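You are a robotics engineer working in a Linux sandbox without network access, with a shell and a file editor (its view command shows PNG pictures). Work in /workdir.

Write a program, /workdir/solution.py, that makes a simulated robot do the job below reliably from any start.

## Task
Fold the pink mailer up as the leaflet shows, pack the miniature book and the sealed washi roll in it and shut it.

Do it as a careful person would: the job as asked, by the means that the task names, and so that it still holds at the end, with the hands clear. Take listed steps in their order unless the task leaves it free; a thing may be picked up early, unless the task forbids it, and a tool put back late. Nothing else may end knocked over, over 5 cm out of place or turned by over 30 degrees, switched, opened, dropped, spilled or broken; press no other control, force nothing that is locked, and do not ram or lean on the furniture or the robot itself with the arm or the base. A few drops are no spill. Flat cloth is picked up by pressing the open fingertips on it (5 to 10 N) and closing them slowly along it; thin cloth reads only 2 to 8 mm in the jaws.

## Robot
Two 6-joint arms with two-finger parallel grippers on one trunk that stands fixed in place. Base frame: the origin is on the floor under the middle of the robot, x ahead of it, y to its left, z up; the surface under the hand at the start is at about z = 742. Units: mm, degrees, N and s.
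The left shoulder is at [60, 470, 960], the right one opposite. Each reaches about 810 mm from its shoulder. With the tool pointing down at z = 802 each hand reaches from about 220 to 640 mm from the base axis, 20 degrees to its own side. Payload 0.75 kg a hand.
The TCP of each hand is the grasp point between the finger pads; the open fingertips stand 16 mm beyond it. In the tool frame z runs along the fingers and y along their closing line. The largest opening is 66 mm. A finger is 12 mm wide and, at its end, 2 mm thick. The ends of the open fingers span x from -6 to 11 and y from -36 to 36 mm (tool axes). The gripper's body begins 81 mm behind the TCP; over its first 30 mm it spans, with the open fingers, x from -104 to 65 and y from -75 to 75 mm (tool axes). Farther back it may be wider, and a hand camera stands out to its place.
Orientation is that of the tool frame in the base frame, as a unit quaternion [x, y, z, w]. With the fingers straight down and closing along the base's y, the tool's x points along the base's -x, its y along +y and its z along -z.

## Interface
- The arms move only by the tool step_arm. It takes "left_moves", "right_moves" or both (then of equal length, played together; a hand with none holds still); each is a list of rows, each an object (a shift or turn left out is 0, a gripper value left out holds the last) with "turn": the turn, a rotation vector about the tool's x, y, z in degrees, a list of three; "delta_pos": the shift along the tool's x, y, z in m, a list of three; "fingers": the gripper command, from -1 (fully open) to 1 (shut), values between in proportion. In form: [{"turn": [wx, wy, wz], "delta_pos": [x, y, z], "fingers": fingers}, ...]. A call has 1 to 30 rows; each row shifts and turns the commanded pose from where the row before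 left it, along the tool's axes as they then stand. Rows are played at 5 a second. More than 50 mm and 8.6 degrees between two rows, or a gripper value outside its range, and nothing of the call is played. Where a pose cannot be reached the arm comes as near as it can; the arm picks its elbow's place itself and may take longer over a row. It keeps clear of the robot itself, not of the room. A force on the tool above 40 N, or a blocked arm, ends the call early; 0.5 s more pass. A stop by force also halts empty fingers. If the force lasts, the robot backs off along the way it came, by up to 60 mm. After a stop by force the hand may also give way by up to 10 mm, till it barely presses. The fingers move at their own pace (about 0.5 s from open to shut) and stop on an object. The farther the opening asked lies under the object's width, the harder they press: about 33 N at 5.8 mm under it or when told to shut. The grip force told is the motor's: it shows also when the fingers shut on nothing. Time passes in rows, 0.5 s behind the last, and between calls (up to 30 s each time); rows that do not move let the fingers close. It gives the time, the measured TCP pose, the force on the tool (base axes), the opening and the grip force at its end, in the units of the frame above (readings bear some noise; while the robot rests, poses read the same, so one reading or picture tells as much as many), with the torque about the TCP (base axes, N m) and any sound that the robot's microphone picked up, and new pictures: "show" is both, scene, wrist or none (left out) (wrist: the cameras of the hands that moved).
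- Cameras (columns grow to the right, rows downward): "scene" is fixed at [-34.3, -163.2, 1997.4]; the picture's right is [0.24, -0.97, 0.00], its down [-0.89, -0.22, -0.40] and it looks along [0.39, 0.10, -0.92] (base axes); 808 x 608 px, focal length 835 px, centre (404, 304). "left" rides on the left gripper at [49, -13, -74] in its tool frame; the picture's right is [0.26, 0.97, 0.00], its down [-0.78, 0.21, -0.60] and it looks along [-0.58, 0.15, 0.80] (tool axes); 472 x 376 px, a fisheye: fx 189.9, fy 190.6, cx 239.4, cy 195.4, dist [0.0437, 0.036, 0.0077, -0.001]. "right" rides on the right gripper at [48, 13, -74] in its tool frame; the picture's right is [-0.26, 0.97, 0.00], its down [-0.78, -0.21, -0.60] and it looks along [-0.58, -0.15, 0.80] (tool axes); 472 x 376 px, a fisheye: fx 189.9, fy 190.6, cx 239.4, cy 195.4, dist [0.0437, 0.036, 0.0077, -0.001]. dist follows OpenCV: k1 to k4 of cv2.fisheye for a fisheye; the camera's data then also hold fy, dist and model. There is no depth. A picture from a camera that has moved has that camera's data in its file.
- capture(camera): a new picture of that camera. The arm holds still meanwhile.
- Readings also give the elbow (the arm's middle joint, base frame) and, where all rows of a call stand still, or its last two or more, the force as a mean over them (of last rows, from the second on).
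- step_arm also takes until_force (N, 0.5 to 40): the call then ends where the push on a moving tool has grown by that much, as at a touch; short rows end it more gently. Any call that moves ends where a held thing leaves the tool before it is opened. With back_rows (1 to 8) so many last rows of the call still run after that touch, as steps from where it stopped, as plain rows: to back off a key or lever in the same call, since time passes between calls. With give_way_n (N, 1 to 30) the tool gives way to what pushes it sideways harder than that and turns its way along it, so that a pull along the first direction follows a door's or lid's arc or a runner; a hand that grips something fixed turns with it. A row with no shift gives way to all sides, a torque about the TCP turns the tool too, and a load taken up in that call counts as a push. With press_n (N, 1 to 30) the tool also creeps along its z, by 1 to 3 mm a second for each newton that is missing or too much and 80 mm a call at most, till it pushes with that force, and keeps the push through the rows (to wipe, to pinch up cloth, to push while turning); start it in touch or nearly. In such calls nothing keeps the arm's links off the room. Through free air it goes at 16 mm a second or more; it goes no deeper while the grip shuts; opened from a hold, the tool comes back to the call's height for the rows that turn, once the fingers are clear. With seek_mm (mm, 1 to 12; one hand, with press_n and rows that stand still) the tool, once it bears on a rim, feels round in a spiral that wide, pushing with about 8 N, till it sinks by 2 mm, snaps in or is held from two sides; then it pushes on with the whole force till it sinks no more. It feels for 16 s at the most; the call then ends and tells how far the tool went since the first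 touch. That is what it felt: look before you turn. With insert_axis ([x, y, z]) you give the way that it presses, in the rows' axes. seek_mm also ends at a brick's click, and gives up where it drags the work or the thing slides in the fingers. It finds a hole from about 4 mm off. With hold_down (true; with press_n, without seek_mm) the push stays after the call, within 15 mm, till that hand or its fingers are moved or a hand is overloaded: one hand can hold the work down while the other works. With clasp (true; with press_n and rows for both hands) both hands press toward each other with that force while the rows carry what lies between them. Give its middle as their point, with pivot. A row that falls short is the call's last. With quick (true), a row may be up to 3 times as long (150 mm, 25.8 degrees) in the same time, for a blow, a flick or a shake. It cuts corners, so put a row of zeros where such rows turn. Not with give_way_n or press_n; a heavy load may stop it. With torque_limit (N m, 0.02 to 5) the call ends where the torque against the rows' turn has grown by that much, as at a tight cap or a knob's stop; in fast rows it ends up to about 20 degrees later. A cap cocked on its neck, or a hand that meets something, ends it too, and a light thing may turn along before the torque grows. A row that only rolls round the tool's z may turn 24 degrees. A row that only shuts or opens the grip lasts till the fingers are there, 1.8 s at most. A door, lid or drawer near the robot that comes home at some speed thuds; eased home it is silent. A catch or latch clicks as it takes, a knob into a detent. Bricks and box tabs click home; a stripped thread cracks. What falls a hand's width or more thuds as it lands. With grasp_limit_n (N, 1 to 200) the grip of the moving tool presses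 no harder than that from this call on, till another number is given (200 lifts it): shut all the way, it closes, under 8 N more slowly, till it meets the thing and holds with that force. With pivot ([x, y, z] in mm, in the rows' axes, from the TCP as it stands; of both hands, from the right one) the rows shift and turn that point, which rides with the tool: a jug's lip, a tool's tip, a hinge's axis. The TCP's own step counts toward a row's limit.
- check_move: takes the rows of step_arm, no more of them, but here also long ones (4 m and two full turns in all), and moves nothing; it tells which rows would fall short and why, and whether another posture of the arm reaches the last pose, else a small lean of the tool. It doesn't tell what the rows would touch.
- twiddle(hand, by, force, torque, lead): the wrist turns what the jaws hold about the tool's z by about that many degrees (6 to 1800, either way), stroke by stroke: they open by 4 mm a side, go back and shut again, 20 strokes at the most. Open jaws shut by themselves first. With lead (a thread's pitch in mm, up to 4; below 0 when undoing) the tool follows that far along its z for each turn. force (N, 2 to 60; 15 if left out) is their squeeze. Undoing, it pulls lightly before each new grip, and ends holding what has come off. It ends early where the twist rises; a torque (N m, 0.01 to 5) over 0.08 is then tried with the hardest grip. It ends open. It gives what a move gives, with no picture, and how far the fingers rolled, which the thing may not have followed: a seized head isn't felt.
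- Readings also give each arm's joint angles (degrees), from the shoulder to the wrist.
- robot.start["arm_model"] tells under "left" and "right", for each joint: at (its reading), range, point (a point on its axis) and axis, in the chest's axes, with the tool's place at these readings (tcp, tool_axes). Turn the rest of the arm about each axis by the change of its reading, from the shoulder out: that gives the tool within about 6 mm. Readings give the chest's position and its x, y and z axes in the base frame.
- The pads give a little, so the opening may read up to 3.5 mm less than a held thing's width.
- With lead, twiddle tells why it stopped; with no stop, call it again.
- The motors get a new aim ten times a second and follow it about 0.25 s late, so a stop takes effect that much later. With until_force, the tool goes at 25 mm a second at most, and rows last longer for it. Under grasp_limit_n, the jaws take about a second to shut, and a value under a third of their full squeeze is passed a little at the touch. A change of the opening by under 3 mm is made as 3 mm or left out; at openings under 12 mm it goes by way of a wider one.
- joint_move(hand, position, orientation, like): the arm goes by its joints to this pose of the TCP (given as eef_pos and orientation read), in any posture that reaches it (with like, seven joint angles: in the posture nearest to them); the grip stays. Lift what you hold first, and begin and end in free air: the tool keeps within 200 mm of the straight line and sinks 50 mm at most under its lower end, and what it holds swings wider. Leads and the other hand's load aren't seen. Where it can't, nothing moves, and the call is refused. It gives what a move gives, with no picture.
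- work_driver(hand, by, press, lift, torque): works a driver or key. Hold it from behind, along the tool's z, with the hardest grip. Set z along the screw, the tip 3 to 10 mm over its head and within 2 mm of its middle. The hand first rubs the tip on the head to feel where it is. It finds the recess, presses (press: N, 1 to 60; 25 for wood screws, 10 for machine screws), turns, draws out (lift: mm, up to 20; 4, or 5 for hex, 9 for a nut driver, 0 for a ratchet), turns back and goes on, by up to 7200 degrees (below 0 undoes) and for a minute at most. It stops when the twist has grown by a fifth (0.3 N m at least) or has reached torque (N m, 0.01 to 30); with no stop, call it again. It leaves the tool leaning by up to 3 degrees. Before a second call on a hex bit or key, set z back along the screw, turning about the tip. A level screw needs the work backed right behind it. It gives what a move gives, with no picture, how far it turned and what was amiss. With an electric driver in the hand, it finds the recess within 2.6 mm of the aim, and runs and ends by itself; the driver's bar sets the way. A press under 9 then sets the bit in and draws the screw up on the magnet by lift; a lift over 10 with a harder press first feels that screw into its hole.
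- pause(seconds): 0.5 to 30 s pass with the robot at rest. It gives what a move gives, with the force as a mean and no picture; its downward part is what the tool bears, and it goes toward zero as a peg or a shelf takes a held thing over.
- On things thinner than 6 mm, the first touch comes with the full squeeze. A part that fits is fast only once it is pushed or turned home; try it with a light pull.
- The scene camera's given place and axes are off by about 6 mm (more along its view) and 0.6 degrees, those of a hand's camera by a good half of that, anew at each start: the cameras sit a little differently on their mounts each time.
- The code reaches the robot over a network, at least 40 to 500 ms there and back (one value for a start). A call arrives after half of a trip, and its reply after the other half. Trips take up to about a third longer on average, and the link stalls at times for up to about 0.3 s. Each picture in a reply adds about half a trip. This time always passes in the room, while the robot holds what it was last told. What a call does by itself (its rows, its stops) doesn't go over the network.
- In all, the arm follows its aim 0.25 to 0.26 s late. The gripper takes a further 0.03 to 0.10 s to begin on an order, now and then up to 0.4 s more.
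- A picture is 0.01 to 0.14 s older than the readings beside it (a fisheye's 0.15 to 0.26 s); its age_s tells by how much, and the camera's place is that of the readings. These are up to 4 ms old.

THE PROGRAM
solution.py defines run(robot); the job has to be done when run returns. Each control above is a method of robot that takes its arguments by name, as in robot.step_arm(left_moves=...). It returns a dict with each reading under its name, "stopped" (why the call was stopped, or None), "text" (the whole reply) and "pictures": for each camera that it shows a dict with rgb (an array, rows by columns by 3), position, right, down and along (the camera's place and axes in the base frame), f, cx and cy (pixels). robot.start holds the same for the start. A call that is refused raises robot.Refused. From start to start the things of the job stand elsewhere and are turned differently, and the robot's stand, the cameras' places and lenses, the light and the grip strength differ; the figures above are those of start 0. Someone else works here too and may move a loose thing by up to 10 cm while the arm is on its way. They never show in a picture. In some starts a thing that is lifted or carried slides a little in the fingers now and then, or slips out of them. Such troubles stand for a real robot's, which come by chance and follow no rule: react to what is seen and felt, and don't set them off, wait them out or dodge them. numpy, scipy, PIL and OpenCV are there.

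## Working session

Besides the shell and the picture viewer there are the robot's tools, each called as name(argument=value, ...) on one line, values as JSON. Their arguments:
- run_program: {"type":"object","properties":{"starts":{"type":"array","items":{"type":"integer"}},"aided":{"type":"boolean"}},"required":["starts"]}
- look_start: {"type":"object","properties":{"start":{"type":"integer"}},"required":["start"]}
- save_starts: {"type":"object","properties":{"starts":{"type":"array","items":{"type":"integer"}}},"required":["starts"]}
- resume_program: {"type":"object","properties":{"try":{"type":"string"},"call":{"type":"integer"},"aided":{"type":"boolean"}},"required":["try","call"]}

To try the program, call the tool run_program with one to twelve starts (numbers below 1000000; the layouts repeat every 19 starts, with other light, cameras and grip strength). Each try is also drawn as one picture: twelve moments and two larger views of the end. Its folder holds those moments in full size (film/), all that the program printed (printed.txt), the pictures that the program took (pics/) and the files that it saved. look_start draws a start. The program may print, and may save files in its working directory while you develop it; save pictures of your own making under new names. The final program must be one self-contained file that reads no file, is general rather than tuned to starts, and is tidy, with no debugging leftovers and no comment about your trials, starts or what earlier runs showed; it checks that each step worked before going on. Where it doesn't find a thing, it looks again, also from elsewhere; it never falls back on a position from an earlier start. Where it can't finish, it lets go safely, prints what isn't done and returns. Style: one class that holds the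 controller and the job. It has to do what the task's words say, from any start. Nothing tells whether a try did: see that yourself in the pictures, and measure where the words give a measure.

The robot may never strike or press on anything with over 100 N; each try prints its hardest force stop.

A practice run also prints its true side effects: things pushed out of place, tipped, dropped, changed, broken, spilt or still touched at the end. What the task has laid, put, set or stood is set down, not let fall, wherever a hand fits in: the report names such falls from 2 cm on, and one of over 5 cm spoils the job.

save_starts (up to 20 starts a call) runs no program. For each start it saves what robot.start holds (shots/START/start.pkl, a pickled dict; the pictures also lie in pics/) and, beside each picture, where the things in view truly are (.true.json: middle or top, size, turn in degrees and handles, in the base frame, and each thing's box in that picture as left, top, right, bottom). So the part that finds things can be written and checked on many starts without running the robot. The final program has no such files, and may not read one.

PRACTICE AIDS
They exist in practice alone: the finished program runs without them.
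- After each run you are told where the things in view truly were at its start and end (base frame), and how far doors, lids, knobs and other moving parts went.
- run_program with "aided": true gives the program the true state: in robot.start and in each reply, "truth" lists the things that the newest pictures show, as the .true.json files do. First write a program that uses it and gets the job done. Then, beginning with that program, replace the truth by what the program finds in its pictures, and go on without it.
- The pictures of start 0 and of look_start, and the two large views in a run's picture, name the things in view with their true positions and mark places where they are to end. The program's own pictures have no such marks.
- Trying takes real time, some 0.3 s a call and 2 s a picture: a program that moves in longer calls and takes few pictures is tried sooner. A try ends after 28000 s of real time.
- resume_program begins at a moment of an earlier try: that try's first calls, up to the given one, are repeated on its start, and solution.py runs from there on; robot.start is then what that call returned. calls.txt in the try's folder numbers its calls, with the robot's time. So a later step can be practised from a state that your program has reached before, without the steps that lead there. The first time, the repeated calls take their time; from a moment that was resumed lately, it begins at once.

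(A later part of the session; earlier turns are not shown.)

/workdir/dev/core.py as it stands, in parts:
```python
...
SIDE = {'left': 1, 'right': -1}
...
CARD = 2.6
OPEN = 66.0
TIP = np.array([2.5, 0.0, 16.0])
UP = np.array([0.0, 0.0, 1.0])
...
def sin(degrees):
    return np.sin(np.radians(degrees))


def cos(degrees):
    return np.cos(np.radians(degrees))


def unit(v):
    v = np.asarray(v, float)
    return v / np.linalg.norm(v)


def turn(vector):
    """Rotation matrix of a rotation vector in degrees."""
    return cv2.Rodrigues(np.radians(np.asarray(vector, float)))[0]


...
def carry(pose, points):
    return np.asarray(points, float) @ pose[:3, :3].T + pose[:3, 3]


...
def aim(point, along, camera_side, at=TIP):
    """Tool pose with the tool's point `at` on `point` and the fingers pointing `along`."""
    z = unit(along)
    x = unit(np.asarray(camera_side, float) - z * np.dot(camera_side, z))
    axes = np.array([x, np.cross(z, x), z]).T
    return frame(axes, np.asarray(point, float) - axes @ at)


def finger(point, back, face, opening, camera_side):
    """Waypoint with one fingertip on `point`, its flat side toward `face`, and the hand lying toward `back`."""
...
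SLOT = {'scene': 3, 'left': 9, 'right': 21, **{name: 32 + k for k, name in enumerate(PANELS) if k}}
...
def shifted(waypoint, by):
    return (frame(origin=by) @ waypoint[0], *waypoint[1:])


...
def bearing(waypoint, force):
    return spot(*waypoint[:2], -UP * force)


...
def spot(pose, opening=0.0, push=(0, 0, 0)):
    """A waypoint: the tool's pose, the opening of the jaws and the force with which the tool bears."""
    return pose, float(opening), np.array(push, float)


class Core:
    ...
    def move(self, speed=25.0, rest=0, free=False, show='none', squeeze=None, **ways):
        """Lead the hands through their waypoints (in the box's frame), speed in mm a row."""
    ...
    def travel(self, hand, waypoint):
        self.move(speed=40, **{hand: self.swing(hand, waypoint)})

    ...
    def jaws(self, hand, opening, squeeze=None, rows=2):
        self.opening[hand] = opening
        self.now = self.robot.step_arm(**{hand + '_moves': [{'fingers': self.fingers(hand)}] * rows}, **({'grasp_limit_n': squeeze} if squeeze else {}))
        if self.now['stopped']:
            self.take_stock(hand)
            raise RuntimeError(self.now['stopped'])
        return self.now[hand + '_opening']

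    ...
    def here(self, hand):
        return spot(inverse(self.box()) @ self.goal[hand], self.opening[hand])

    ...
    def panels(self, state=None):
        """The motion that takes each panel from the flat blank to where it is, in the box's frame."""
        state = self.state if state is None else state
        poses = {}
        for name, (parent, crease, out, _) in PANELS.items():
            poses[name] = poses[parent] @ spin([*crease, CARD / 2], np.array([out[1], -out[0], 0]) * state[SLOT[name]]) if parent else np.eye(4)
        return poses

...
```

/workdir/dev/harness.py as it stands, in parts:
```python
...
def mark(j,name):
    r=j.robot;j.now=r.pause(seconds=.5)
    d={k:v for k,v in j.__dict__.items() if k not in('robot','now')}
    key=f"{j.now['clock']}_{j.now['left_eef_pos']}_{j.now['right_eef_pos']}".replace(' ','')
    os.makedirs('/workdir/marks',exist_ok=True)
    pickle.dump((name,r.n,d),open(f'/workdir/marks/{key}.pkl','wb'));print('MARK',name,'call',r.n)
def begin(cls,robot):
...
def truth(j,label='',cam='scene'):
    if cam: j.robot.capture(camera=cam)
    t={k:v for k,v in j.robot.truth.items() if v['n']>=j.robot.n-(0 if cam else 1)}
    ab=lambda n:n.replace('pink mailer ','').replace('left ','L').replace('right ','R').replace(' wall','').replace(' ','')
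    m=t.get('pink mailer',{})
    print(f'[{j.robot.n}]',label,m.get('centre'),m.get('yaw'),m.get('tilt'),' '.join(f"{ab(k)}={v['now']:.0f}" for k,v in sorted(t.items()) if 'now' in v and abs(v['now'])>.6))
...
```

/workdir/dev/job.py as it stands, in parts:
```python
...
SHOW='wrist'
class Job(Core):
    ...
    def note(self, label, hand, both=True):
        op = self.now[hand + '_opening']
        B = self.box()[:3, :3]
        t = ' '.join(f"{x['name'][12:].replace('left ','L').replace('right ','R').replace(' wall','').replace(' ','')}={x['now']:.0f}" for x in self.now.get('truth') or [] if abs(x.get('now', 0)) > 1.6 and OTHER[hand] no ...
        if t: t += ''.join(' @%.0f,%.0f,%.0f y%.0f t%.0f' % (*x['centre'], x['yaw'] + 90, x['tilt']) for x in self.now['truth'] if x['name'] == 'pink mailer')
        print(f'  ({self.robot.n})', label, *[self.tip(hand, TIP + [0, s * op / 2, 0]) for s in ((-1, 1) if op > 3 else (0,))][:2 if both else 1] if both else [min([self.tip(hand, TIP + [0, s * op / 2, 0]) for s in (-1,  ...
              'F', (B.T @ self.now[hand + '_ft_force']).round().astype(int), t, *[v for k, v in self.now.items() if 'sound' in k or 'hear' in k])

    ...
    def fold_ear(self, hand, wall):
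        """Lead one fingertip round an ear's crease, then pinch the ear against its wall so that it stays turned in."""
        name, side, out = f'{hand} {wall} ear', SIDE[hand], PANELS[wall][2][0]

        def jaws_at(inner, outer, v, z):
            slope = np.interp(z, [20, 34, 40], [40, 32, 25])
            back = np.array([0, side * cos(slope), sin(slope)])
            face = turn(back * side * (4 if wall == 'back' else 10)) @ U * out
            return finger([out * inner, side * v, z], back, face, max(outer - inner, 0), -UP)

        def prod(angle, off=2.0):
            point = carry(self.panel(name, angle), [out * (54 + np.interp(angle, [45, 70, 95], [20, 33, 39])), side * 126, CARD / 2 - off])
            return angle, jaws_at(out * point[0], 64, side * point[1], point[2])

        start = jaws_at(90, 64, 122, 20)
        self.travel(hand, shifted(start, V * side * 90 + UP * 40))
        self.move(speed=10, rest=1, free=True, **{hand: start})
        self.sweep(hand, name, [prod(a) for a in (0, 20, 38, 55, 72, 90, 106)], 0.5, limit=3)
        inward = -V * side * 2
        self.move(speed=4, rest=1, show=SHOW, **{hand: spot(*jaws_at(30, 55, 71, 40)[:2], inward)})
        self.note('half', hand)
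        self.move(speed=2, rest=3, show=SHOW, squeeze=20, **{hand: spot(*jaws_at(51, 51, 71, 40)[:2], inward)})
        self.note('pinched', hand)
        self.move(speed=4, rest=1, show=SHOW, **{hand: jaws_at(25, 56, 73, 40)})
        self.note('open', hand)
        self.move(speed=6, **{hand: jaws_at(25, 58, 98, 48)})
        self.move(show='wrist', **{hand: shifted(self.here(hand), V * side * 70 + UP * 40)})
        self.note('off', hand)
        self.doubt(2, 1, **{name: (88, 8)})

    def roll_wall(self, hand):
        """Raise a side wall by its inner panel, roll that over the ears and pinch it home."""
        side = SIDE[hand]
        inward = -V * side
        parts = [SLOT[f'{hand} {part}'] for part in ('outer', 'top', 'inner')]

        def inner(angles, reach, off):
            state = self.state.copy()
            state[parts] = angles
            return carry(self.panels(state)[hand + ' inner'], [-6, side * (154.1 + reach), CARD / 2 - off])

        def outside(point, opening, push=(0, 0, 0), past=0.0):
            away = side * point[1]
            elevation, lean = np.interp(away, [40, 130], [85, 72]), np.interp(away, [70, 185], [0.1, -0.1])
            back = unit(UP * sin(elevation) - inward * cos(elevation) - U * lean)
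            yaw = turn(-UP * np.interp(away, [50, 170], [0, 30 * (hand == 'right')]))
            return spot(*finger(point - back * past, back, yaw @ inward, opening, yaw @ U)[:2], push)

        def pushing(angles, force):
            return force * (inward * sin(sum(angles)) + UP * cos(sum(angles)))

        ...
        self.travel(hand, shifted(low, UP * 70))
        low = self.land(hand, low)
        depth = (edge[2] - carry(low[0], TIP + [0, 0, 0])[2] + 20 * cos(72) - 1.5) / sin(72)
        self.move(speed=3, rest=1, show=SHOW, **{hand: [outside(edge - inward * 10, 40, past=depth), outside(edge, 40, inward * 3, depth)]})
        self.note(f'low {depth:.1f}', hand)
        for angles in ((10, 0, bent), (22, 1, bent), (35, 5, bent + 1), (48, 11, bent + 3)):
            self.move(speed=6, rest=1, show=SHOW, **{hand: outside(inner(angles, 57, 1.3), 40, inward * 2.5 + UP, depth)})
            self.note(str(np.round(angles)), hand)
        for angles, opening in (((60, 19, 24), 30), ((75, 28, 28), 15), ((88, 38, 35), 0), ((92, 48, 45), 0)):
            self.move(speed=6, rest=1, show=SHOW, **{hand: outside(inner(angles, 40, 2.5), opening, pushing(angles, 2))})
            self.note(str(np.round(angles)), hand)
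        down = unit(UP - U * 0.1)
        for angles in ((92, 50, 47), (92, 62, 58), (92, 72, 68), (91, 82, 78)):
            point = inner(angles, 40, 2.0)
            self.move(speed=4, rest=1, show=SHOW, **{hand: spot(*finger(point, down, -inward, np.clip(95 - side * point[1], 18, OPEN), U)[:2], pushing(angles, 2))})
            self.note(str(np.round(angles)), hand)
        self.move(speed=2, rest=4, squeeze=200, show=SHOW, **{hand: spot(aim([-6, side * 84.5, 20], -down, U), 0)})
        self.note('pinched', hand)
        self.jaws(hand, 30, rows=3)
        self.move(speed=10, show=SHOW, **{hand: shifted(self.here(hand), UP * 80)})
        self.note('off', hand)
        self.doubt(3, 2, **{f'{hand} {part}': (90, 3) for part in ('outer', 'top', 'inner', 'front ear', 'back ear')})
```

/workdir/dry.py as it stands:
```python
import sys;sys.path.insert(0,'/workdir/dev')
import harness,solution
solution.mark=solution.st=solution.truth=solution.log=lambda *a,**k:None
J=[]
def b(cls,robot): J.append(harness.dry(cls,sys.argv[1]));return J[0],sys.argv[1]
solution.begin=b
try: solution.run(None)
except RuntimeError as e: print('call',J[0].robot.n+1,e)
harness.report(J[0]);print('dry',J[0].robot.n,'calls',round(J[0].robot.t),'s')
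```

resume_program(try="runs/037_start10", call=173, aided=true)

```text
start 10: the program crashed; ended at 459 s after 52 calls; force stops 0; side effects: mailer is still touched; mailer right inner is still touched; picture: runs/038_start10/film.png
truly, at the start (base frame, mm): pink mailer middle [316.0, 61.0, 743.0], turned -92.0 degrees; miniature book middle [476.0, -193.0, 751.0], turned 166.0 degrees; pink mailer inside top [320.0, 61.0, 745.0], turned -92.0 degrees; sealed washi roll middle [553.0, 236.0, 750.0], turned -68.0 degrees; pink mailer left inner wall middle [322.0, 244.0, 743.0], turned to 0.0 degrees (shut 90.0, open 0.0); pink mailer left wall top middle [321.0, 212.0, 743.0], turned to 0.0 degrees (shut 90.0, open 0.0); pink mailer left back ear middle [402.0, 167.0, 743.0], turned to 0.0 degrees (shut 90.0, open 0.0); pink mailer left outer wall middle [320.0, 179.0, 743.0], turned to -0.0 degrees (shut 90.0, open 0.0); folded blue t-shirt middle [369.0, 420.0, 773.0], turned -89.0 degrees; pink mailer left lid wing middle [485.0, 154.0, 743.0], turned to 0.0 degrees (shut 90.0, open 0.0); pink mailer left front ear middle [238.0, 172.0, 743.0], turned to -0.0 degrees (shut 90.0, open 0.0); folded blue t-shirt middle [379.0, 424.0, 752.0], turned -91.0 degrees; pink mailer right wall top middle [311.0, -90.0, 743.0], turned to 0.0 degrees (shut 90.0, open 0.0); pink mailer right inner wall middle [310.0, -122.0, 743.0], turned to 0.0 degrees (shut 90.0, open 0.0); pink mailer right outer wall middle [312.0, -57.0, 743.0], turned to -0.0 degrees (shut 90.0, open 0.0); pink mailer right back ear middle [395.0, -50.0, 743.0], turned to 0.0 degrees (shut 90.0, open 0.0)
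truly, at the end (base frame, mm): pink mailer middle [364.0, -71.0, 743.0], turned -87.0 degrees; miniature book middle [274.0, -433.0, 749.0], turned -180.0 degrees; pink mailer inside top [368.0, -71.0, 745.0], turned -87.0 degrees; sealed washi roll middle [553.0, 236.0, 750.0], turned -68.0 degrees; pink mailer right inner wall middle [367.0, -126.0, 807.0], turned to 63.9 degrees (shut 90.0, open 0.0); pink mailer right wall top middle [368.0, -157.0, 806.0], turned to 28.4 degrees (shut 90.0, open 0.0); pink mailer left outer wall middle [357.0, 47.0, 744.0], turned to 0.0 degrees (shut 90.0, open 0.0); pink mailer left front ear middle [295.0, 33.0, 771.0], turned to -13.7 degrees (shut 90.0, open 0.0); pink mailer right front ear middle [335.0, -157.0, 774.0], turned to 92.8 degrees (shut 90.0, open 0.0); pink mailer right outer wall middle [368.0, -159.0, 773.0], turned to 90.5 degrees (shut 90.0, open 0.0); pink mailer front wall middle [307.0, -74.0, 773.0], turned to 84.7 degrees (shut 90.0, open 0.0); pink mailer right back ear middle [400.0, -153.0, 773.0], turned to 92.6 degrees (shut 90.0, open 0.0); pink mailer left wall top middle [355.0, 80.0, 744.0], turned to -0.2 degrees (shut 90.0, open 0.0); pink mailer lid middle [425.0, -68.0, 855.0], turned to -0.1 degrees (shut 90.0, open 0.0); pink mailer left back ear middle [421.0, 40.0, 771.0], turned to -18.9 degrees (shut 90.0, open 0.0); pink mailer back wall middle [419.0, -68.0, 773.0], turned to 86.1 degrees (shut 90.0, open 0.0)
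truly, parts that move: pink mailer left inner wall turns from 90 (shut) to 0 (open) degrees: 0 at the start, 0 to 11.9 on the way, 11.9 at the end; pink mailer left wall top turns from 90 (shut) to 0 (open) degrees: 0 at the start, -0.6 to 3.9 on the way, -0.2 at the end; pink mailer left back ear turns from 90 (shut) to 0 (open) degrees: 0 at the start, -34.8 to 0.3 on the way, -18.9 at the end; pink mailer left outer wall turns from 90 (shut) to 0 (open) degrees: -0 at the start, -0.2 to 2.9 on the way, 0 at the end; pink mailer left lid wing turns from 90 (shut) to 0 (open) degrees: 0 at the start, 0 to 0.3 on the way, 0.3 at the end; pink mailer left front ear turns from 90 (shut) to 0 (open) degrees: -0 at the start, -30.6 to 1.2 on the way, -13.7 at the end; pink mailer right wall top turns from 90 (shut) to 0 (open) degrees: 0 at the start, -1.6 to 28.4 on the way, 28.4 at the end; pink mailer right inner wall turns from 90 (shut) to 0 (open) degrees: 0 at the start, 0 to 63.9 on the way, 63.9 at the end
 {'front': 86, 'back': 86, 'left inner': 13, 'right front ear': 87, 'right back ear': 88, 'right inner': 19}
  (211) hold [-13.8  59.6   3.3] op 0.0 F [ 1  0 22] 
MARK held call 212
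  (217) low 16.7 [  15.1 -176.4   11.6] [  -7.9 -210.5    3.2] op 42.0 F [-10 -10  10] Rinner=14 front=85 back=86 Rbackear=93 Rfrontear=93 @363,-71,743 y3 t0
  (218) [10.  0. 19.] [  15.1 -168.7   32.2] [  -7.  -202.6   23.6] op 41.4 F [-3 -5 -1] Rinner=31 Rwalltop=3 front=85 back=86 Rbackear=93 Rfrontear=93 @363,-71,743 y3 t0
  (219) [22.  1. 19.] [  14.2 -151.2   57.4] [  -7.4 -184.6   48.8] op 40.7 F [-1 -2 -3] Rinner=42 Rwalltop=11 front=85 Router=6 Rfrontear=93 Rbackear=93 back=86 @364,-71,743 y3 t0
  (220) [35.  5. 20.] [  13.7 -130.5   83.4] [  -7.7 -163.6   74.2] op 40.5 F [ 0 -2 -3] Rinner=42 Rwalltop=12 front=85 Router=23 Rfrontear=93 Rbackear=93 back=86 @364,-71,743 y3 t0
  (221) [48. 11. 22.] [  8.8 -97.2 104.8] [  -7.8 -132.4   93.5] op 40.5 F [ 1 -1 -3] Rinner=45 Rwalltop=12 front=85 Router=42 Rfrontear=93 Rbackear=93 back=86 @364,-71,743 y3 t0
  (222) [60 19 24] [  1.8 -80.5 109.6] [  -6.1 -108.1  101.6] op 29.8 F [-1 -1 -2] Rinner=43 Rwalltop=11 front=85 Rfrontear=93 Router=58 Rbackear=93 back=86 @364,-71,743 y3 t0
  (223) [75 28 28] [ -4.9 -60.  102.5] [ -6.5 -75.1  99.6] op 15.5 F [-2 -4  4] Rinner=33 Rwalltop=8 front=85 Router=84 Rfrontear=93 Rbackear=93 @364,-71,743 y3 t0
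  (224) [88 38 35] [ -6.1 -35.8  90.1] [ -5.7 -52.5  88.2] op 16.8 F [-3 -3 10] Rinner=33 Rwalltop=24 front=85 Rfrontear=98 Router=91 Rbackear=102 @364,-71,743 y3 t0
STOPPED stopped in row 4 (right hand): the held thing left the tool; the commanded pose is now the measured one
Traceback (most recent call last):
  File "solution.py", line 20, in run
    j.roll_wall('right');truth(j)
    ~~~~~~~~~~~^^^^^^^^^
  File "/workdir/dev/job.py", line 229, in roll_wall
    self.move(speed=6, rest=1, show=SHOW, **{hand: outside(inner(angles, 40, 2.5), opening, pushing(angles, 2))})
    ~~~~~~~~~^^^^^^^^^^^^^^^^^^^^^^^^^^^^^^^^^^^^^^^^^^^^^^^^^^^^^^^^^^^^^^^^^^^^^^^^^^^^^^^^^^^^^^^^^^^^^^^^^^^^
  File "/workdir/dev/core.py", line 314, in move
    raise RuntimeError(trouble)
RuntimeError: stopped in row 4 (right hand): the held thing left the tool; the commanded pose is now the measured one
```

```bash
cd /workdir && cut -c1-170 runs/038_start10/printed.txt | head -28; ls runs/038_start10/pics | tail -5
```

```text
RESUME walls 0.3
  (176) 0 f0.5 b0.1 [  64.1 -126.3   23. ] F [ 6  0 -4] Rbackear=15 Rinner=18 Rfrontear=-10 @364,-71,744 y3 t0
  (177) 20 f0.5 b0.9 [  64.9 -124.9   22.6] F [ 6  1 -5] Rbackear=27 Rinner=18 Rfrontear=-10 @364,-71,744 y3 t0
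  (178) 38 f0.9 b1.3 [  65.2 -120.6   21.4] F [ 5  0 -5] Rbackear=41 Rinner=18 Rfrontear=-10 @364,-71,744 y3 t0
  (179) 55 f1.3 b0.3 [  64.7 -111.6   26.7] F [0 0 2] Rbackear=60 Rinner=18 Rfrontear=-10 @364,-71,744 y3 t0
  (180) 72 f1.4 b-1.7 [ 62.9 -99.7  35.6] F [ 2 -1  2] Rbackear=79 Rinner=18 Rfrontear=-10 back=92 @364,-71,744 y3 t0
  (181) 90 f0.8 b1.6 [ 64.9 -90.1  39.9] F [-3 -2  3] Rbackear=92 Rinner=18 Rfrontear=-10 back=86 @364,-71,744 y3 t0
  (182) 106 f1.6 b-1.1 [ 63.8 -76.1  41.3] F [-2 -2  2] Rbackear=109 back=81 Rfrontear=-10 Rinner=18 @364,-71,744 y3 t0
  (183) half [ 59.5 -71.5  41.7] [ 25.9 -70.5  43.7] op 33.6 F [-3 -2  4] Rbackear=122 back=86 Rfrontear=-10 @364,-71,744 y3 t0
  (184) pinched [ 55.8 -71.5  42.3] [ 51.6 -71.3  42.5] op 4.2 F [-1 -2  3] Rbackear=172 back=88 Rinner=18 @363,-72,744 y3 t0
  (185) open [ 57.9 -74.6  39.5] [ 27.1 -73.7  41.2] op 30.9 F [ 4  1 -4] Rbackear=121 back=86 Rfrontear=-10 @363,-72,744 y3 t0
  (187) off [  60.3 -168.1   86.7] [  26.5 -167.    88.7] op 33.8 F [ 4  0 -4] Rinner=18 Rbackear=93 Rfrontear=-10 @363,-72,744 y3 t0
  (190) 0 f0.5 b0.3 [ -64.1 -124.9   21.4] F [-4 -1  2] Rfrontear=17 Rinner=18 Rbackear=93 front=86 @363,-72,744 y3 t0
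  (191) 20 f0.6 b1.0 [ -64.5 -121.8   23.8] F [-5 -2  3] Rfrontear=29 Rinner=18 Rbackear=93 front=87 @363,-72,744 y3 t0
  (192) 38 f1.3 b-0.6 [ -62.9 -114.4   27. ] F [-4 -2  3] Rfrontear=46 Rinner=18 Rbackear=93 front=88 @363,-72,745 y3 t1
  (193) 55 f0.7 b0.6 [ -63.9 -105.8   32.5] F [-3 -3  3] Rfrontear=62 Rinner=18 Rbackear=93 front=88 @363,-72,744 y3 t0
  (194) 72 f1.4 b0.2 [-63.6 -95.7  43. ] F [-3 -1  3] Rfrontear=78 Rbackear=93 Rinner=18 front=88 @363,-72,744 y3 t0
  (195) 90 f1.6 b0.9 [-63.7 -84.2  48.1] F [-2 -2  4] Rfrontear=94 Rbackear=93 Rinner=18 front=84 @363,-72,744 y3 t0
  (196) 106 f2.3 b-2.9 [-65.7 -70.1  49.3] F [-3 -3  3] Rfrontear=112 Rbackear=93 front=81 Rinner=18 @363,-71,744 y3 t0
  (197) half [-30.7 -69.1  40.8] [-53.9 -67.5  44.3] op 23.5 F [-1 -3  3] Rfrontear=135 Rbackear=93 front=94 Rinner=18 @363,-71,744 y3 t0
  (198) pinched [-45.2 -67.4  41.6] [-49.8 -67.   42.2] op 4.6 F [4 4 3] Rfrontear=172 front=97 Rbackear=93 Rinner=18 @363,-71,744 y3 t0
  (199) open [-28.8 -72.5  38.1] [-59.8 -70.4  43. ] op 31.5 F [-3 -1  3] Rfrontear=123 Rbackear=93 front=86 Rinner=18 @363,-71,744 y3 t0
  (201) off [ -25.3 -168.9   89.5] [ -56.3 -166.6   94.3] op 31.5 F [ 3  1 -3] Rinner=18 Rfrontear=93 Rbackear=93 @363,-71,744 y3 t0
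MARK ears call 202
   look (106, 0.27) [359.8 -74.8   1.2] {'front': 86, 'back': 86, 'left inner': 13, 'right front ear': 87, 'right back ear': 88, 'right inner': 19}
  (211) hold [-13.8  59.6   3.3] op 0.0 F [ 1  0 22] 
MARK held call 212
  (217) low 16.7 [  15.1 -176.4   11.6] [  -7.9 -210.5    3.2] op 42.0 F [-10 -10  10] Rinner=14 front=85 back=86 Rbackear=93 Rfrontear=93 @363,-71,743 y3 t0
269_right.png
270_right.json
270_right.png
271_right.json
271_right.png
```

```bash
cd /workdir
python3 - <<'E'
s=open('dev/job.py').read()
s=s.replace("(((60, 19, 24), 30), ((75, 28, 28), 15), ((88, 38, 35), 0), ((92, 48, 45), 0))","(((60, 14, 42), 34), ((76, 18, 48), 30), ((88, 25, 56), 28), ((90, 32, 68), 26), ((90, 32, 68), 0))")
s=s.replace("((92, 50, 47), (92, 62, 58), (92, 72, 68), (91, 82, 78))","((90, 33, 69), (90, 43, 80), (90, 54, 90), (90, 64, 98))")
open('dev/job.py','w').write(s)
E
python3 dry.py held | grep -v '^  ('
```

```text
call hands lowL lowR xmin reachL reachR j5L j5R j6L j6R
CARD 
dry 233 calls 36 s
```

resume_program(try="runs/038_start10", call=212, aided=true)

```text
start 10: the program crashed; ended at 465 s after 17 calls; force stops 1, the hardest at 46 N; side effects: mailer is still touched; mailer right inner is still touched; picture: runs/039_start10/film.png
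truly, at the start (base frame, mm): pink mailer middle [316.0, 61.0, 743.0], turned -92.0 degrees; miniature book middle [476.0, -193.0, 751.0], turned 166.0 degrees; pink mailer inside top [320.0, 61.0, 745.0], turned -92.0 degrees; sealed washi roll middle [553.0, 236.0, 750.0], turned -68.0 degrees; pink mailer left inner wall middle [322.0, 244.0, 743.0], turned to 0.0 degrees (shut 90.0, open 0.0); pink mailer left wall top middle [321.0, 212.0, 743.0], turned to 0.0 degrees (shut 90.0, open 0.0); pink mailer left back ear middle [402.0, 167.0, 743.0], turned to 0.0 degrees (shut 90.0, open 0.0); pink mailer left outer wall middle [320.0, 179.0, 743.0], turned to -0.0 degrees (shut 90.0, open 0.0); folded blue t-shirt middle [369.0, 420.0, 773.0], turned -89.0 degrees; pink mailer left lid wing middle [485.0, 154.0, 743.0], turned to 0.0 degrees (shut 90.0, open 0.0); pink mailer left front ear middle [238.0, 172.0, 743.0], turned to -0.0 degrees (shut 90.0, open 0.0); folded blue t-shirt middle [379.0, 424.0, 752.0], turned -91.0 degrees; pink mailer right wall top middle [311.0, -90.0, 743.0], turned to 0.0 degrees (shut 90.0, open 0.0); pink mailer right inner wall middle [310.0, -122.0, 743.0], turned to 0.0 degrees (shut 90.0, open 0.0); pink mailer right outer wall middle [312.0, -57.0, 743.0], turned to -0.0 degrees (shut 90.0, open 0.0); pink mailer right back ear middle [395.0, -50.0, 743.0], turned to 0.0 degrees (shut 90.0, open 0.0)
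truly, at the end (base frame, mm): pink mailer middle [363.0, -71.0, 743.0], turned -87.0 degrees; miniature book middle [274.0, -433.0, 749.0], turned -180.0 degrees; pink mailer inside top [367.0, -71.0, 745.0], turned -87.0 degrees; sealed washi roll middle [553.0, 236.0, 750.0], turned -68.0 degrees; pink mailer right inner wall middle [369.0, -176.0, 798.0], turned to 112.8 degrees (shut 90.0, open 0.0); pink mailer right front ear middle [335.0, -154.0, 773.0], turned to 98.4 degrees (shut 90.0, open 0.0); pink mailer left outer wall middle [357.0, 47.0, 744.0], turned to 0.0 degrees (shut 90.0, open 0.0); pink mailer left front ear middle [296.0, 33.0, 771.0], turned to -13.7 degrees (shut 90.0, open 0.0); pink mailer right back ear middle [400.0, -151.0, 773.0], turned to 96.5 degrees (shut 90.0, open 0.0); pink mailer right outer wall middle [369.0, -180.0, 765.0], turned to 46.0 degrees (shut 90.0, open 0.0); pink mailer right wall top middle [371.0, -202.0, 789.0], turned to 9.0 degrees (shut 90.0, open 0.0); pink mailer front wall middle [307.0, -74.0, 773.0], turned to 85.5 degrees (shut 90.0, open 0.0); pink mailer left wall top middle [355.0, 80.0, 744.0], turned to -0.2 degrees (shut 90.0, open 0.0); pink mailer right lid wing middle [429.0, -166.0, 855.0], turned to 1.3 degrees (shut 90.0, open 0.0); pink mailer left back ear middle [421.0, 40.0, 771.0], turned to -18.9 degrees (shut 90.0, open 0.0); pink mailer back wall middle [419.0, -68.0, 773.0], turned to 86.5 degrees (shut 90.0, open 0.0)
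truly, parts that move: pink mailer left inner wall turns from 90 (shut) to 0 (open) degrees: 0 at the start, 0 to 11.9 on the way, 11.9 at the end; pink mailer left wall top turns from 90 (shut) to 0 (open) degrees: 0 at the start, -0.5 to 0 on the way, -0.2 at the end; pink mailer left back ear turns from 90 (shut) to 0 (open) degrees: 0 at the start, -18.9 to 0 on the way, -18.9 at the end; pink mailer left outer wall turns from 90 (shut) to 0 (open) degrees: -0 at the start, -0.1 to 0.6 on the way, 0 at the end; pink mailer left lid wing turns from 90 (shut) to 0 (open) degrees: 0 at the start, 0 to 0.3 on the way, 0.3 at the end; pink mailer left front ear turns from 90 (shut) to 0 (open) degrees: -0 at the start, -13.7 to -0 on the way, -13.7 at the end; pink mailer right wall top turns from 90 (shut) to 0 (open) degrees: 0 at the start, -1.5 to 13.2 on the way, 9 at the end; pink mailer right inner wall turns from 90 (shut) to 0 (open) degrees: 0 at the start, 0 to 112.8 on the way, 112.8 at the end
8. 11. 22.] [  8.9 -97.5 104.2] [  -7.8 -132.6   92.9] op 40.5 F [ 0 -1 -3] Rinner=46 Rwalltop=13 front=85 Router=41 Rfrontear=93 Rbackear=93 back=86 @363,-71,743 y3 t0
  (222) [60 14 42] [  1.8 -69.9 103.7] [  -6.2 -102.8   95.1] op 34.9 F [-3 -4  2] Rinner=57 Rwalltop=13 front=85 Rfrontear=93 Router=54 Rbackear=93 back=86 @363,-71,743 y3 t0
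  (223) [76 18 48] [ -4.7 -42.4  97.4] [ -7.2 -71.   92.5] op 29.2 F [-4 -5  1] Rinner=62 Rwalltop=12 front=85 Rfrontear=93 Router=72 Rbackear=93 back=86 @363,-71,743 y3 t0
  (224) [88 25 56] [ -7.5 -19.   79. ] [ -7.3 -47.9  76.1] op 29.0 F [-4 -4  2] Rinner=74 Rwalltop=12 front=85 Rfrontear=93 Router=85 Rbackear=93 back=86 @363,-71,743 y3 t0
  (225) [90 32 68] [ -7.4 -17.6  63.6] [ -7.2 -43.5  61.2] op 26.0 F [-3 -5  2] Rinner=90 Rwalltop=12 front=85 Rfrontear=93 Router=89 Rbackear=93 back=86 @363,-71,743 y3 t0
  (226) [90 32 68] [ -6.6 -42.8  61.5] op 0.0 F [ 2  3 -2] Rinner=95 Rwalltop=10 Rfrontear=93 Router=85 Rbackear=93 front=85 back=86 @363,-71,743 y3 t0
  (227) [90 33 69] [ -5.7 -42.3  63.7] [ -6.  -93.1  63.2] op 50.8 F [1 4 1] Rinner=110 Rfrontear=83 Rbackear=93 Router=42 Rwalltop=9 front=85 back=86 @363,-71,743 y3 t0
  (228) [90 43 80] [ -4.8 -43.4  61.2] [ -5.2 -90.2  60.5] op 46.8 F [-8 -4 35] Rinner=113 Rfrontear=93 Rbackear=93 Router=45 Rwalltop=9 front=85 back=86 @363,-71,743 y3 t0
STOPPED stopped in row 2 (right hand): the force on the tool passed its limit at 46 N (the readings are from after the stop); the commanded pose is now the measured one
Traceback (most recent call last):
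  File "solution.py", line 20, in run
    j.roll_wall('right');truth(j)
    ~~~~~~~~~~~^^^^^^^^^
  File "/workdir/dev/job.py", line 234, in roll_wall
    self.move(speed=4, rest=1, show=SHOW, **{hand: spot(*finger(point, down, -inward, np.clip(95 - side * point[1], 18, OPEN), U)[:2], pushing(angles, 2))})
    ~~~~~~~~~^^^^^^^^^^^^^^^^^^^^^^^^^^^^^^^^^^^^^^^^^^^^^^^^^^^^^^^^^^^^^^^^^^^^^^^^^^^^^^^^^^^^^^^^^^^^^^^^^^^^^^^^^^^^^^^^^^^^^^^^^^^^^^^^^^^^^^^^^^^^^^^
  File "/workdir/dev/core.py", line 314, in move
    raise RuntimeError(trouble)
RuntimeError: stopped in row 2 (right hand): the force on the tool passed its limit at 46 N (the readings are from after the stop); the commanded pose is now the measured one
```

```bash
cd /workdir
python3 - <<'E'
s=open('dev/job.py').read()
a=s.index("        for angles, opening in (((60, 14");b=s.index("        self.move(speed=2, rest=4, squeeze=200")
s=s[:a]+'''        for angles, opening in (((60, 13, 45), 34), ((76, 13, 55), 30), ((89, 13, 65), 28), ((91, 12, 82), 26), ((91, 12, 82), 0), ((91, 12, 62), 0)):
            self.move(speed=6, rest=1, show=SHOW, **{hand: outside(inner(angles, 42, 2.5), opening, pushing(angles, 2) + inward)})
            self.note(str(np.round(angles)), hand)
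        down = unit(UP - U * 0.1)
        for angles, behind in (((91, 12, 62), 98), ((91, 12, 95), 98), ((90, 13, 112), 92), ((90, 14, 130), 90), ((90, 15, 148), 89)):
            point = inner(angles, 42, 2.0)
            self.move(speed=4, rest=1, show=SHOW, **{hand: spot(*finger(point, down, -inward, min(behind - side * point[1], OPEN), U)[:2], pushing(angles, 2) + inward)})
            self.note(str(np.round(angles)), hand)
'''+s[b:]
s=s.replace("""        self.note('pinched', hand)
        self.jaws(hand, 30, rows=3)
        self.move(speed=10, show=SHOW, **{hand: shifted(self.here(hand), UP * 80)})
        self.note('off', hand)
""","""        self.note('pinched', hand)
""")
open('dev/job.py','w').write(s)
E
cat > solution.py <<'E'
import sys; sys.path.insert(0,'/workdir/dev')
from job import *
from harness import *
def run(robot):
    j,at=begin(Job,robot)
    if at=='held':
        j.roll_wall('right');truth(j)
        mark(j,'pinch');at='pinch'
    if at=='pinch':
        h='right'
        w=j.here(h)
        for d,f in ((3,8),(6,16)):
            j.move(speed=2,rest=2,show='wrist',right=bearing(shifted(w,-UP*d),f));j.note('down',h)
        j.move(speed=2,rest=2,show='wrist',right=spot(shifted(w,-UP*5)[0],16));j.note('open',h)
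        j.move(speed=2,rest=2,show='wrist',right=spot(shifted(w,-UP*5)[0],36));j.note('open',h)
E
python3 dry.py held | grep -v '^  ('
```

```text
call hands lowL lowR xmin reachL reachR j5L j5R j6L j6R
CARD 
dry 237 calls 41 s
```

resume_program(try="runs/038_start10", call=212, aided=true)

```text
start 10: the program crashed; ended at 467 s after 18 calls; force stops 1, the hardest at 46 N; side effects: mailer is still touched; mailer right inner is still touched; picture: runs/040_start10/film.png
truly, at the start (base frame, mm): pink mailer middle [316.0, 61.0, 743.0], turned -92.0 degrees; miniature book middle [476.0, -193.0, 751.0], turned 166.0 degrees; pink mailer inside top [320.0, 61.0, 745.0], turned -92.0 degrees; sealed washi roll middle [553.0, 236.0, 750.0], turned -68.0 degrees; pink mailer left inner wall middle [322.0, 244.0, 743.0], turned to 0.0 degrees (shut 90.0, open 0.0); pink mailer left wall top middle [321.0, 212.0, 743.0], turned to 0.0 degrees (shut 90.0, open 0.0); pink mailer left back ear middle [402.0, 167.0, 743.0], turned to 0.0 degrees (shut 90.0, open 0.0); pink mailer left outer wall middle [320.0, 179.0, 743.0], turned to -0.0 degrees (shut 90.0, open 0.0); folded blue t-shirt middle [369.0, 420.0, 773.0], turned -89.0 degrees; pink mailer left lid wing middle [485.0, 154.0, 743.0], turned to 0.0 degrees (shut 90.0, open 0.0); pink mailer left front ear middle [238.0, 172.0, 743.0], turned to -0.0 degrees (shut 90.0, open 0.0); folded blue t-shirt middle [379.0, 424.0, 752.0], turned -91.0 degrees; pink mailer right wall top middle [311.0, -90.0, 743.0], turned to 0.0 degrees (shut 90.0, open 0.0); pink mailer right inner wall middle [310.0, -122.0, 743.0], turned to 0.0 degrees (shut 90.0, open 0.0); pink mailer right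 outer wall middle [312.0, -57.0, 743.0], turned to -0.0 degrees (shut 90.0, open 0.0); pink mailer right back ear middle [395.0, -50.0, 743.0], turned to 0.0 degrees (shut 90.0, open 0.0)
truly, at the end (base frame, mm): pink mailer middle [364.0, -71.0, 743.0], turned -86.0 degrees; miniature book middle [274.0, -433.0, 749.0], turned -180.0 degrees; pink mailer inside top [368.0, -70.0, 745.0], turned -86.0 degrees; sealed washi roll middle [553.0, 236.0, 750.0], turned -68.0 degrees; pink mailer right inner wall middle [370.0, -172.0, 799.0], turned to 111.3 degrees (shut 90.0, open 0.0); pink mailer right front ear middle [336.0, -152.0, 773.0], turned to 104.1 degrees (shut 90.0, open 0.0); pink mailer left outer wall middle [357.0, 47.0, 744.0], turned to 0.0 degrees (shut 90.0, open 0.0); pink mailer left front ear middle [296.0, 33.0, 771.0], turned to -13.7 degrees (shut 90.0, open 0.0); pink mailer right wall top middle [372.0, -199.0, 791.0], turned to 9.4 degrees (shut 90.0, open 0.0); pink mailer right back ear middle [401.0, -148.0, 773.0], turned to 102.6 degrees (shut 90.0, open 0.0); pink mailer right outer wall middle [371.0, -178.0, 766.0], turned to 49.6 degrees (shut 90.0, open 0.0); pink mailer front wall middle [308.0, -74.0, 773.0], turned to 85.4 degrees (shut 90.0, open 0.0); pink mailer left wall top middle [355.0, 80.0, 744.0], turned to -0.2 degrees (shut 90.0, open 0.0); pink mailer right lid wing middle [430.0, -165.0, 855.0], turned to 1.3 degrees (shut 90.0, open 0.0); pink mailer left back ear middle [421.0, 41.0, 771.0], turned to -18.9 degrees (shut 90.0, open 0.0); pink mailer back wall middle [420.0, -67.0, 773.0], turned to 86.6 degrees (shut 90.0, open 0.0)
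truly, parts that move: pink mailer left inner wall turns from 90 (shut) to 0 (open) degrees: 0 at the start, 0 to 11.9 on the way, 11.9 at the end; pink mailer left wall top turns from 90 (shut) to 0 (open) degrees: 0 at the start, -0.2 to 0 on the way, -0.2 at the end; pink mailer left back ear turns from 90 (shut) to 0 (open) degrees: 0 at the start, -18.9 to 0 on the way, -18.9 at the end; pink mailer left outer wall turns from 90 (shut) to 0 (open) degrees: -0 at the start, -0 to -0 on the way, 0 at the end; pink mailer left lid wing turns from 90 (shut) to 0 (open) degrees: 0 at the start, 0 to 0.3 on the way, 0.3 at the end; pink mailer left front ear turns from 90 (shut) to 0 (open) degrees: -0 at the start, -13.7 to -0 on the way, -13.7 at the end; pink mailer right wall top turns from 90 (shut) to 0 (open) degrees: 0 at the start, -1.5 to 12.9 on the way, 9.4 at the end; pink mailer right inner wall turns from 90 (shut) to 0 (open) degrees: 0 at the start, 0 to 111.6 on the way, 111.3 at the end
ar=93 back=86 @363,-71,743 y3 t0
  (222) [60 13 45] [  1.  -66.3 105.6] [ -6.8 -99.2  97. ] op 34.9 F [-3 -4  2] Rinner=52 Rwalltop=13 front=85 Rfrontear=93 Router=59 Rbackear=93 back=86 @363,-71,743 y3 t0
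  (223) [76 13 55] [ -5.6 -38.2  97.6] [ -7.8 -66.7  92.7] op 29.0 F [-5 -5  1] Rinner=57 Rwalltop=12 front=85 Rfrontear=93 Router=77 Rbackear=93 @363,-71,743 y3 t0
  (224) [89 13 65] [ -8.4 -15.   81.9] [ -8.1 -43.9  78.9] op 29.0 F [-4 -4  2] Rinner=65 Rwalltop=12 front=85 Rfrontear=93 Router=90 Rbackear=93 back=86 @363,-71,743 y3 t0
  (225) [91 12 82] [ -7.8 -15.5  68.3] [ -7.6 -41.4  66. ] op 26.0 F [-3 -5  3] Rinner=81 Rwalltop=13 front=85 Rfrontear=93 Router=90 Rbackear=93 back=86 @363,-71,743 y3 t0
  (226) [91 12 82] [ -6.9 -39.6  66.2] op 0.0 F [ 4  6 -1] Rinner=87 Rwalltop=10 Rfrontear=93 Router=86 front=85 Rbackear=93 back=86 @363,-71,743 y3 t0
  (227) [91 12 62] [ -7.5 -43.4  79.7] op 0.0 F [ 2  3 -1] Rinner=76 Rwalltop=8 Rfrontear=93 Router=84 front=85 Rbackear=93 @363,-71,743 y3 t0
  (228) [91 12 62] [ -7.8 -41.6  80.6] [ -7.9 -93.9  80.4] op 52.3 F [ 5  4 -2] Rinner=80 Rwalltop=8 Rfrontear=93 Router=58 Rbackear=93 front=85 @363,-71,743 y3 t0
  (229) [91 12 95] [ -7.3 -44.1  59.5] [ -7.8 -96.8  59.6] op 52.7 F [-3 -2 14] Rinner=112 Rfrontear=93 Rbackear=93 Router=48 Rwalltop=10 front=85 back=86 @363,-71,743 y3 t0
STOPPED stopped in row 4 (right hand): the force on the tool passed its limit at 46 N (the readings are from after the stop); the commanded pose is now the measured one
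Traceback (most recent call last):
  File "solution.py", line 7, in run
    j.roll_wall('right');truth(j)
    ~~~~~~~~~~~^^^^^^^^^
  File "/workdir/dev/job.py", line 234, in roll_wall
    self.move(speed=4, rest=1, show=SHOW, **{hand: spot(*finger(point, down, -inward, min(behind - side * point[1], OPEN), U)[:2], pushing(angles, 2) + inward)})
    ~~~~~~~~~^^^^^^^^^^^^^^^^^^^^^^^^^^^^^^^^^^^^^^^^^^^^^^^^^^^^^^^^^^^^^^^^^^^^^^^^^^^^^^^^^^^^^^^^^^^^^^^^^^^^^^^^^^^^^^^^^^^^^^^^^^^^^^^^^^^^^^^^^^^^^^^^^^^^
  File "/workdir/dev/core.py", line 314, in move
    raise RuntimeError(trouble)
RuntimeError: stopped in row 4 (right hand): the force on the tool passed its limit at 46 N (the readings are from after the stop); the commanded pose is now the measured one
```

```bash
cd /workdir && python3 - <<'E'
s=open('dev/job.py').read()
a=s.index("        for angles, opening in (((60, 13");b=s.index("        self.move(speed=2, rest=4, squeeze=200")
s=s[:a]+'''        for angles, opening in (((60, 13, 45), 34), ((76, 13, 55), 30), ((89, 13, 65), 28), ((90, 12, 80), 28)):
            self.move(speed=6, rest=1, show=SHOW, **{hand: outside(inner(angles, 42, 2.5), opening, pushing(angles, 2))})
            self.note(str(np.round(angles)), hand)
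        self.move(speed=8, **{hand: [outside(inner(angles, 42, 2.5), 34) for angles in ((75, 8, 60), (55, 4, 45), (40, 0, 35))]})
        self.move(speed=10, show=SHOW, **{hand: [shifted(self.here(hand), UP * 40)]})
        self.note('rest', hand)
        self.mark('risen')

    def roll_wall(self, hand):
        side = SIDE[hand]
        inward = -V * side
        parts = [SLOT[f'{hand} {part}'] for part in ('outer', 'top', 'inner')]

        def inner(angles, reach, off):
            state = self.state.copy()
            state[parts] = angles
            return carry(self.panels(state)[hand + ' inner'], [-6, side * (154.1 + reach), CARD / 2 - off])

        def pushing(angles, force):
            return force * (inward * sin(sum(angles)) + UP * cos(sum(angles)))

        def prod(angles, force, off=3.0):
            elevation = np.interp(sum(angles), [85, 150], [60, 90])
            back = unit(UP * sin(elevation) - inward * cos(elevation) - U * np.interp(angles[0], [45, 80], [0, 0.1]))
            yaw = turn(-UP * np.interp(angles[0], [45, 80], [40 * (hand == 'right'), 0]))
            return spot(aim(inner(angles, 16, off), -back, yaw @ U), 0, pushing(angles, force))

        start = prod((44, 2, 40), 0, 14)
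        self.travel(hand, shifted(start, UP * 55 - inward * 25))
        self.move(speed=10, rest=1, free=True, **{hand: start})
        for angles, force in (((60, 6, 45), 1), ((76, 8, 50), 2), ((89, 10, 52), 3), ((90, 11, 64), 4)):
            self.move(speed=5, rest=1, show=SHOW, **{hand: prod(angles, force)})
            self.note(str(np.round(angles)), hand)
        down = unit(UP - U * 0.1)
        middle = side * carry(self.here(hand)[0], TIP)[1]
        self.jaws(hand, 54, rows=4)
        self.note('open', hand)
        for outer, opening, z in ((middle + 27, 54, 66), (middle + 27, 54, 52), (90, 38, 38), (89.5, 22, 28)):
            self.move(speed=4, rest=1, show=SHOW, **{hand: spot(aim([-6, side * (outer - opening / 2), z], -down, U), opening, inward - UP)})
            self.note(f'z{z}', hand)
'''+s[b:]
s=s.replace("    def roll_wall(self, hand):\n        \"\"\"Raise","    def raise_wall(self, hand):\n        \"\"\"Raise").replace("        self.mark('risen')\n","")
open('dev/job.py','w').write(s)
s=open('solution.py').read()
s=s.replace("        j.roll_wall('right');truth(j)\n","        j.raise_wall('right');mark(j,'risen');at='risen'\n    if at=='risen':\n        j.roll_wall('right');truth(j)\n")
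open('solution.py','w').write(s)
E
python3 dry.py held | grep -v '^  ('
```

```text
call hands lowL lowR xmin reachL reachR j5L j5R j6L j6R
CARD 
dry 243 calls 53 s
```

resume_program(try="runs/038_start10", call=212, aided=true)

```text
start 10: the program crashed; ended at 485 s after 27 calls; force stops 0; side effects: mailer is still touched; mailer right side is still touched; mailer right inner is still touched; picture: runs/041_start10/film.png
truly, at the start (base frame, mm): pink mailer middle [316.0, 61.0, 743.0], turned -92.0 degrees; miniature book middle [476.0, -193.0, 751.0], turned 166.0 degrees; pink mailer inside top [320.0, 61.0, 745.0], turned -92.0 degrees; sealed washi roll middle [553.0, 236.0, 750.0], turned -68.0 degrees; pink mailer left inner wall middle [322.0, 244.0, 743.0], turned to 0.0 degrees (shut 90.0, open 0.0); pink mailer left wall top middle [321.0, 212.0, 743.0], turned to 0.0 degrees (shut 90.0, open 0.0); pink mailer left back ear middle [402.0, 167.0, 743.0], turned to 0.0 degrees (shut 90.0, open 0.0); pink mailer left outer wall middle [320.0, 179.0, 743.0], turned to -0.0 degrees (shut 90.0, open 0.0); folded blue t-shirt middle [369.0, 420.0, 773.0], turned -89.0 degrees; pink mailer left lid wing middle [485.0, 154.0, 743.0], turned to 0.0 degrees (shut 90.0, open 0.0); pink mailer left front ear middle [238.0, 172.0, 743.0], turned to -0.0 degrees (shut 90.0, open 0.0); folded blue t-shirt middle [379.0, 424.0, 752.0], turned -91.0 degrees; pink mailer right wall top middle [311.0, -90.0, 743.0], turned to 0.0 degrees (shut 90.0, open 0.0); pink mailer right inner wall middle [310.0, -122.0, 743.0], turned to 0.0 degrees (shut 90.0, open 0.0); pink mailer right outer wall middle [312.0, -57.0, 743.0], turned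 to -0.0 degrees (shut 90.0, open 0.0); pink mailer right back ear middle [395.0, -50.0, 743.0], turned to 0.0 degrees (shut 90.0, open 0.0)
truly, at the end (base frame, mm): pink mailer middle [363.0, -71.0, 743.0], turned -87.0 degrees; miniature book middle [274.0, -433.0, 749.0], turned -180.0 degrees; pink mailer inside top [367.0, -71.0, 745.0], turned -87.0 degrees; sealed washi roll middle [553.0, 236.0, 750.0], turned -68.0 degrees; pink mailer right inner wall middle [367.0, -145.0, 782.0], turned to 134.1 degrees (shut 90.0, open 0.0); pink mailer right outer wall middle [368.0, -159.0, 773.0], turned to 90.3 degrees (shut 90.0, open 0.0); pink mailer right wall top middle [368.0, -157.0, 806.0], turned to 22.9 degrees (shut 90.0, open 0.0); pink mailer right front ear middle [335.0, -158.0, 773.0], turned to 89.8 degrees (shut 90.0, open 0.0); pink mailer right back ear middle [400.0, -154.0, 773.0], turned to 90.0 degrees (shut 90.0, open 0.0); pink mailer left outer wall middle [357.0, 47.0, 744.0], turned to 0.0 degrees (shut 90.0, open 0.0); pink mailer left front ear middle [296.0, 34.0, 771.0], turned to -13.7 degrees (shut 90.0, open 0.0); pink mailer front wall middle [307.0, -74.0, 773.0], turned to 85.3 degrees (shut 90.0, open 0.0); pink mailer left wall top middle [355.0, 80.0, 744.0], turned to -0.2 degrees (shut 90.0, open 0.0); pink mailer left back ear middle [421.0, 40.0, 771.0], turned to -18.9 degrees (shut 90.0, open 0.0); pink mailer right lid wing middle [429.0, -166.0, 855.0], turned to 1.3 degrees (shut 90.0, open 0.0); pink mailer back wall middle [419.0, -68.0, 773.0], turned to 86.5 degrees (shut 90.0, open 0.0)
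truly, parts that move: pink mailer left inner wall turns from 90 (shut) to 0 (open) degrees: 0 at the start, 0 to 11.9 on the way, 11.9 at the end; pink mailer left wall top turns from 90 (shut) to 0 (open) degrees: 0 at the start, -0.2 to 0 on the way, -0.2 at the end; pink mailer left back ear turns from 90 (shut) to 0 (open) degrees: 0 at the start, -18.9 to 0 on the way, -18.9 at the end; pink mailer left outer wall turns from 90 (shut) to 0 (open) degrees: -0 at the start, -0 to -0 on the way, 0 at the end; pink mailer left lid wing turns from 90 (shut) to 0 (open) degrees: 0 at the start, 0 to 0.3 on the way, 0.3 at the end; pink mailer left front ear turns from 90 (shut) to 0 (open) degrees: -0 at the start, -13.7 to -0 on the way, -13.7 at the end; pink mailer right wall top turns from 90 (shut) to 0 (open) degrees: 0 at the start, -1.5 to 22.9 on the way, 22.9 at the end; pink mailer right inner wall turns from 90 (shut) to 0 (open) degrees: 0 at the start, 0 to 134.1 on the way, 134.1 at the end
ear=93 back=86 @363,-71,743 y3 t0
  (225) [90 12 80] [ -6.8 -14.2  72.3] [ -6.7 -43.1  69.5] op 29.0 F [-2 -3  3] Rinner=77 Rwalltop=12 front=85 Rfrontear=93 Router=90 Rbackear=93 back=86 @363,-71,743 y3 t0
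  (227) rest [  11.  -121.7  133.3] [  -5.1 -151.5  124.4] op 35.1 F [ 0  0 -3] Rinner=38 front=85 back=86 Router=46 @363,-71,743 y3 t0
MARK risen call 228
  (231) [60  6 45] [  -7.4 -117.3   74.8] op 0.0 F [-2 -3 -1] Rinner=39 Router=65 Rfrontear=93 front=85 Rbackear=93 back=86 @363,-71,743 y3 t0
  (232) [76  8 50] [ -8.2 -93.4  79. ] op 0.0 F [-4 -4  1] Rinner=40 Router=83 Rfrontear=93 Rbackear=93 front=85 back=86 @363,-71,743 y3 t0
  (233) [89 10 52] [ -7.4 -76.5  75.1] op 0.0 F [-4 -7  1] Rinner=56 Rwalltop=8 Router=91 Rfrontear=93 Rbackear=93 front=85 back=86 @363,-71,743 y3 t0
  (234) [90 11 64] [ -7.1 -74.3  72.4] op 0.0 F [-4 -6  4] Rinner=67 Rwalltop=11 Router=91 Rfrontear=93 Rbackear=93 front=85 back=86 @363,-71,743 y3 t0
  (235) open [ -6.  -46.1  71.7] [ -6.3 -99.6  72.2] op 53.5 F [-3 -4  2] 
  (236) z66 [ -5.2 -42.8  67.5] [ -5.5 -96.3  67.4] op 53.5 F [ 0 -1  4] Rinner=80 Rwalltop=12 Router=91 Rfrontear=93 Rbackear=94 front=85 back=86 @363,-71,743 y3 t0
  (237) z52 [ -6.1 -43.2  53.1] [ -6.4 -97.   53. ] op 53.8 F [0 1 4] Rinner=99 Rwalltop=11 Router=90 Rfrontear=93 Rbackear=94 front=85 back=86 @363,-71,743 y3 t0
  (238) z38 [ -5.3 -51.5  39.4] [ -5.6 -89.9  39.5] op 38.4 F [ 0 -2  5] Rinner=120 Rwalltop=10 Router=91 Rfrontear=93 Rbackear=95 front=85 back=86 @363,-71,743 y3 t0
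STOPPED stopped in row 5 (right hand): the held thing left the tool; the commanded pose is now the measured one
Traceback (most recent call last):
  File "solution.py", line 9, in run
    j.roll_wall('right');truth(j)
    ~~~~~~~~~~~^^^^^^^^^
  File "/workdir/dev/job.py", line 265, in roll_wall
    self.move(speed=4, rest=1, show=SHOW, **{hand: spot(aim([-6, side * (outer - opening / 2), z], -down, U), opening, inward - UP)})
    ~~~~~~~~~^^^^^^^^^^^^^^^^^^^^^^^^^^^^^^^^^^^^^^^^^^^^^^^^^^^^^^^^^^^^^^^^^^^^^^^^^^^^^^^^^^^^^^^^^^^^^^^^^^^^^^^^^^^^^^^^^^^^^^^^
  File "/workdir/dev/core.py", line 314, in move
    raise RuntimeError(trouble)
RuntimeError: stopped in row 5 (right hand): the held thing left the tool; the commanded pose is now the measured one
```

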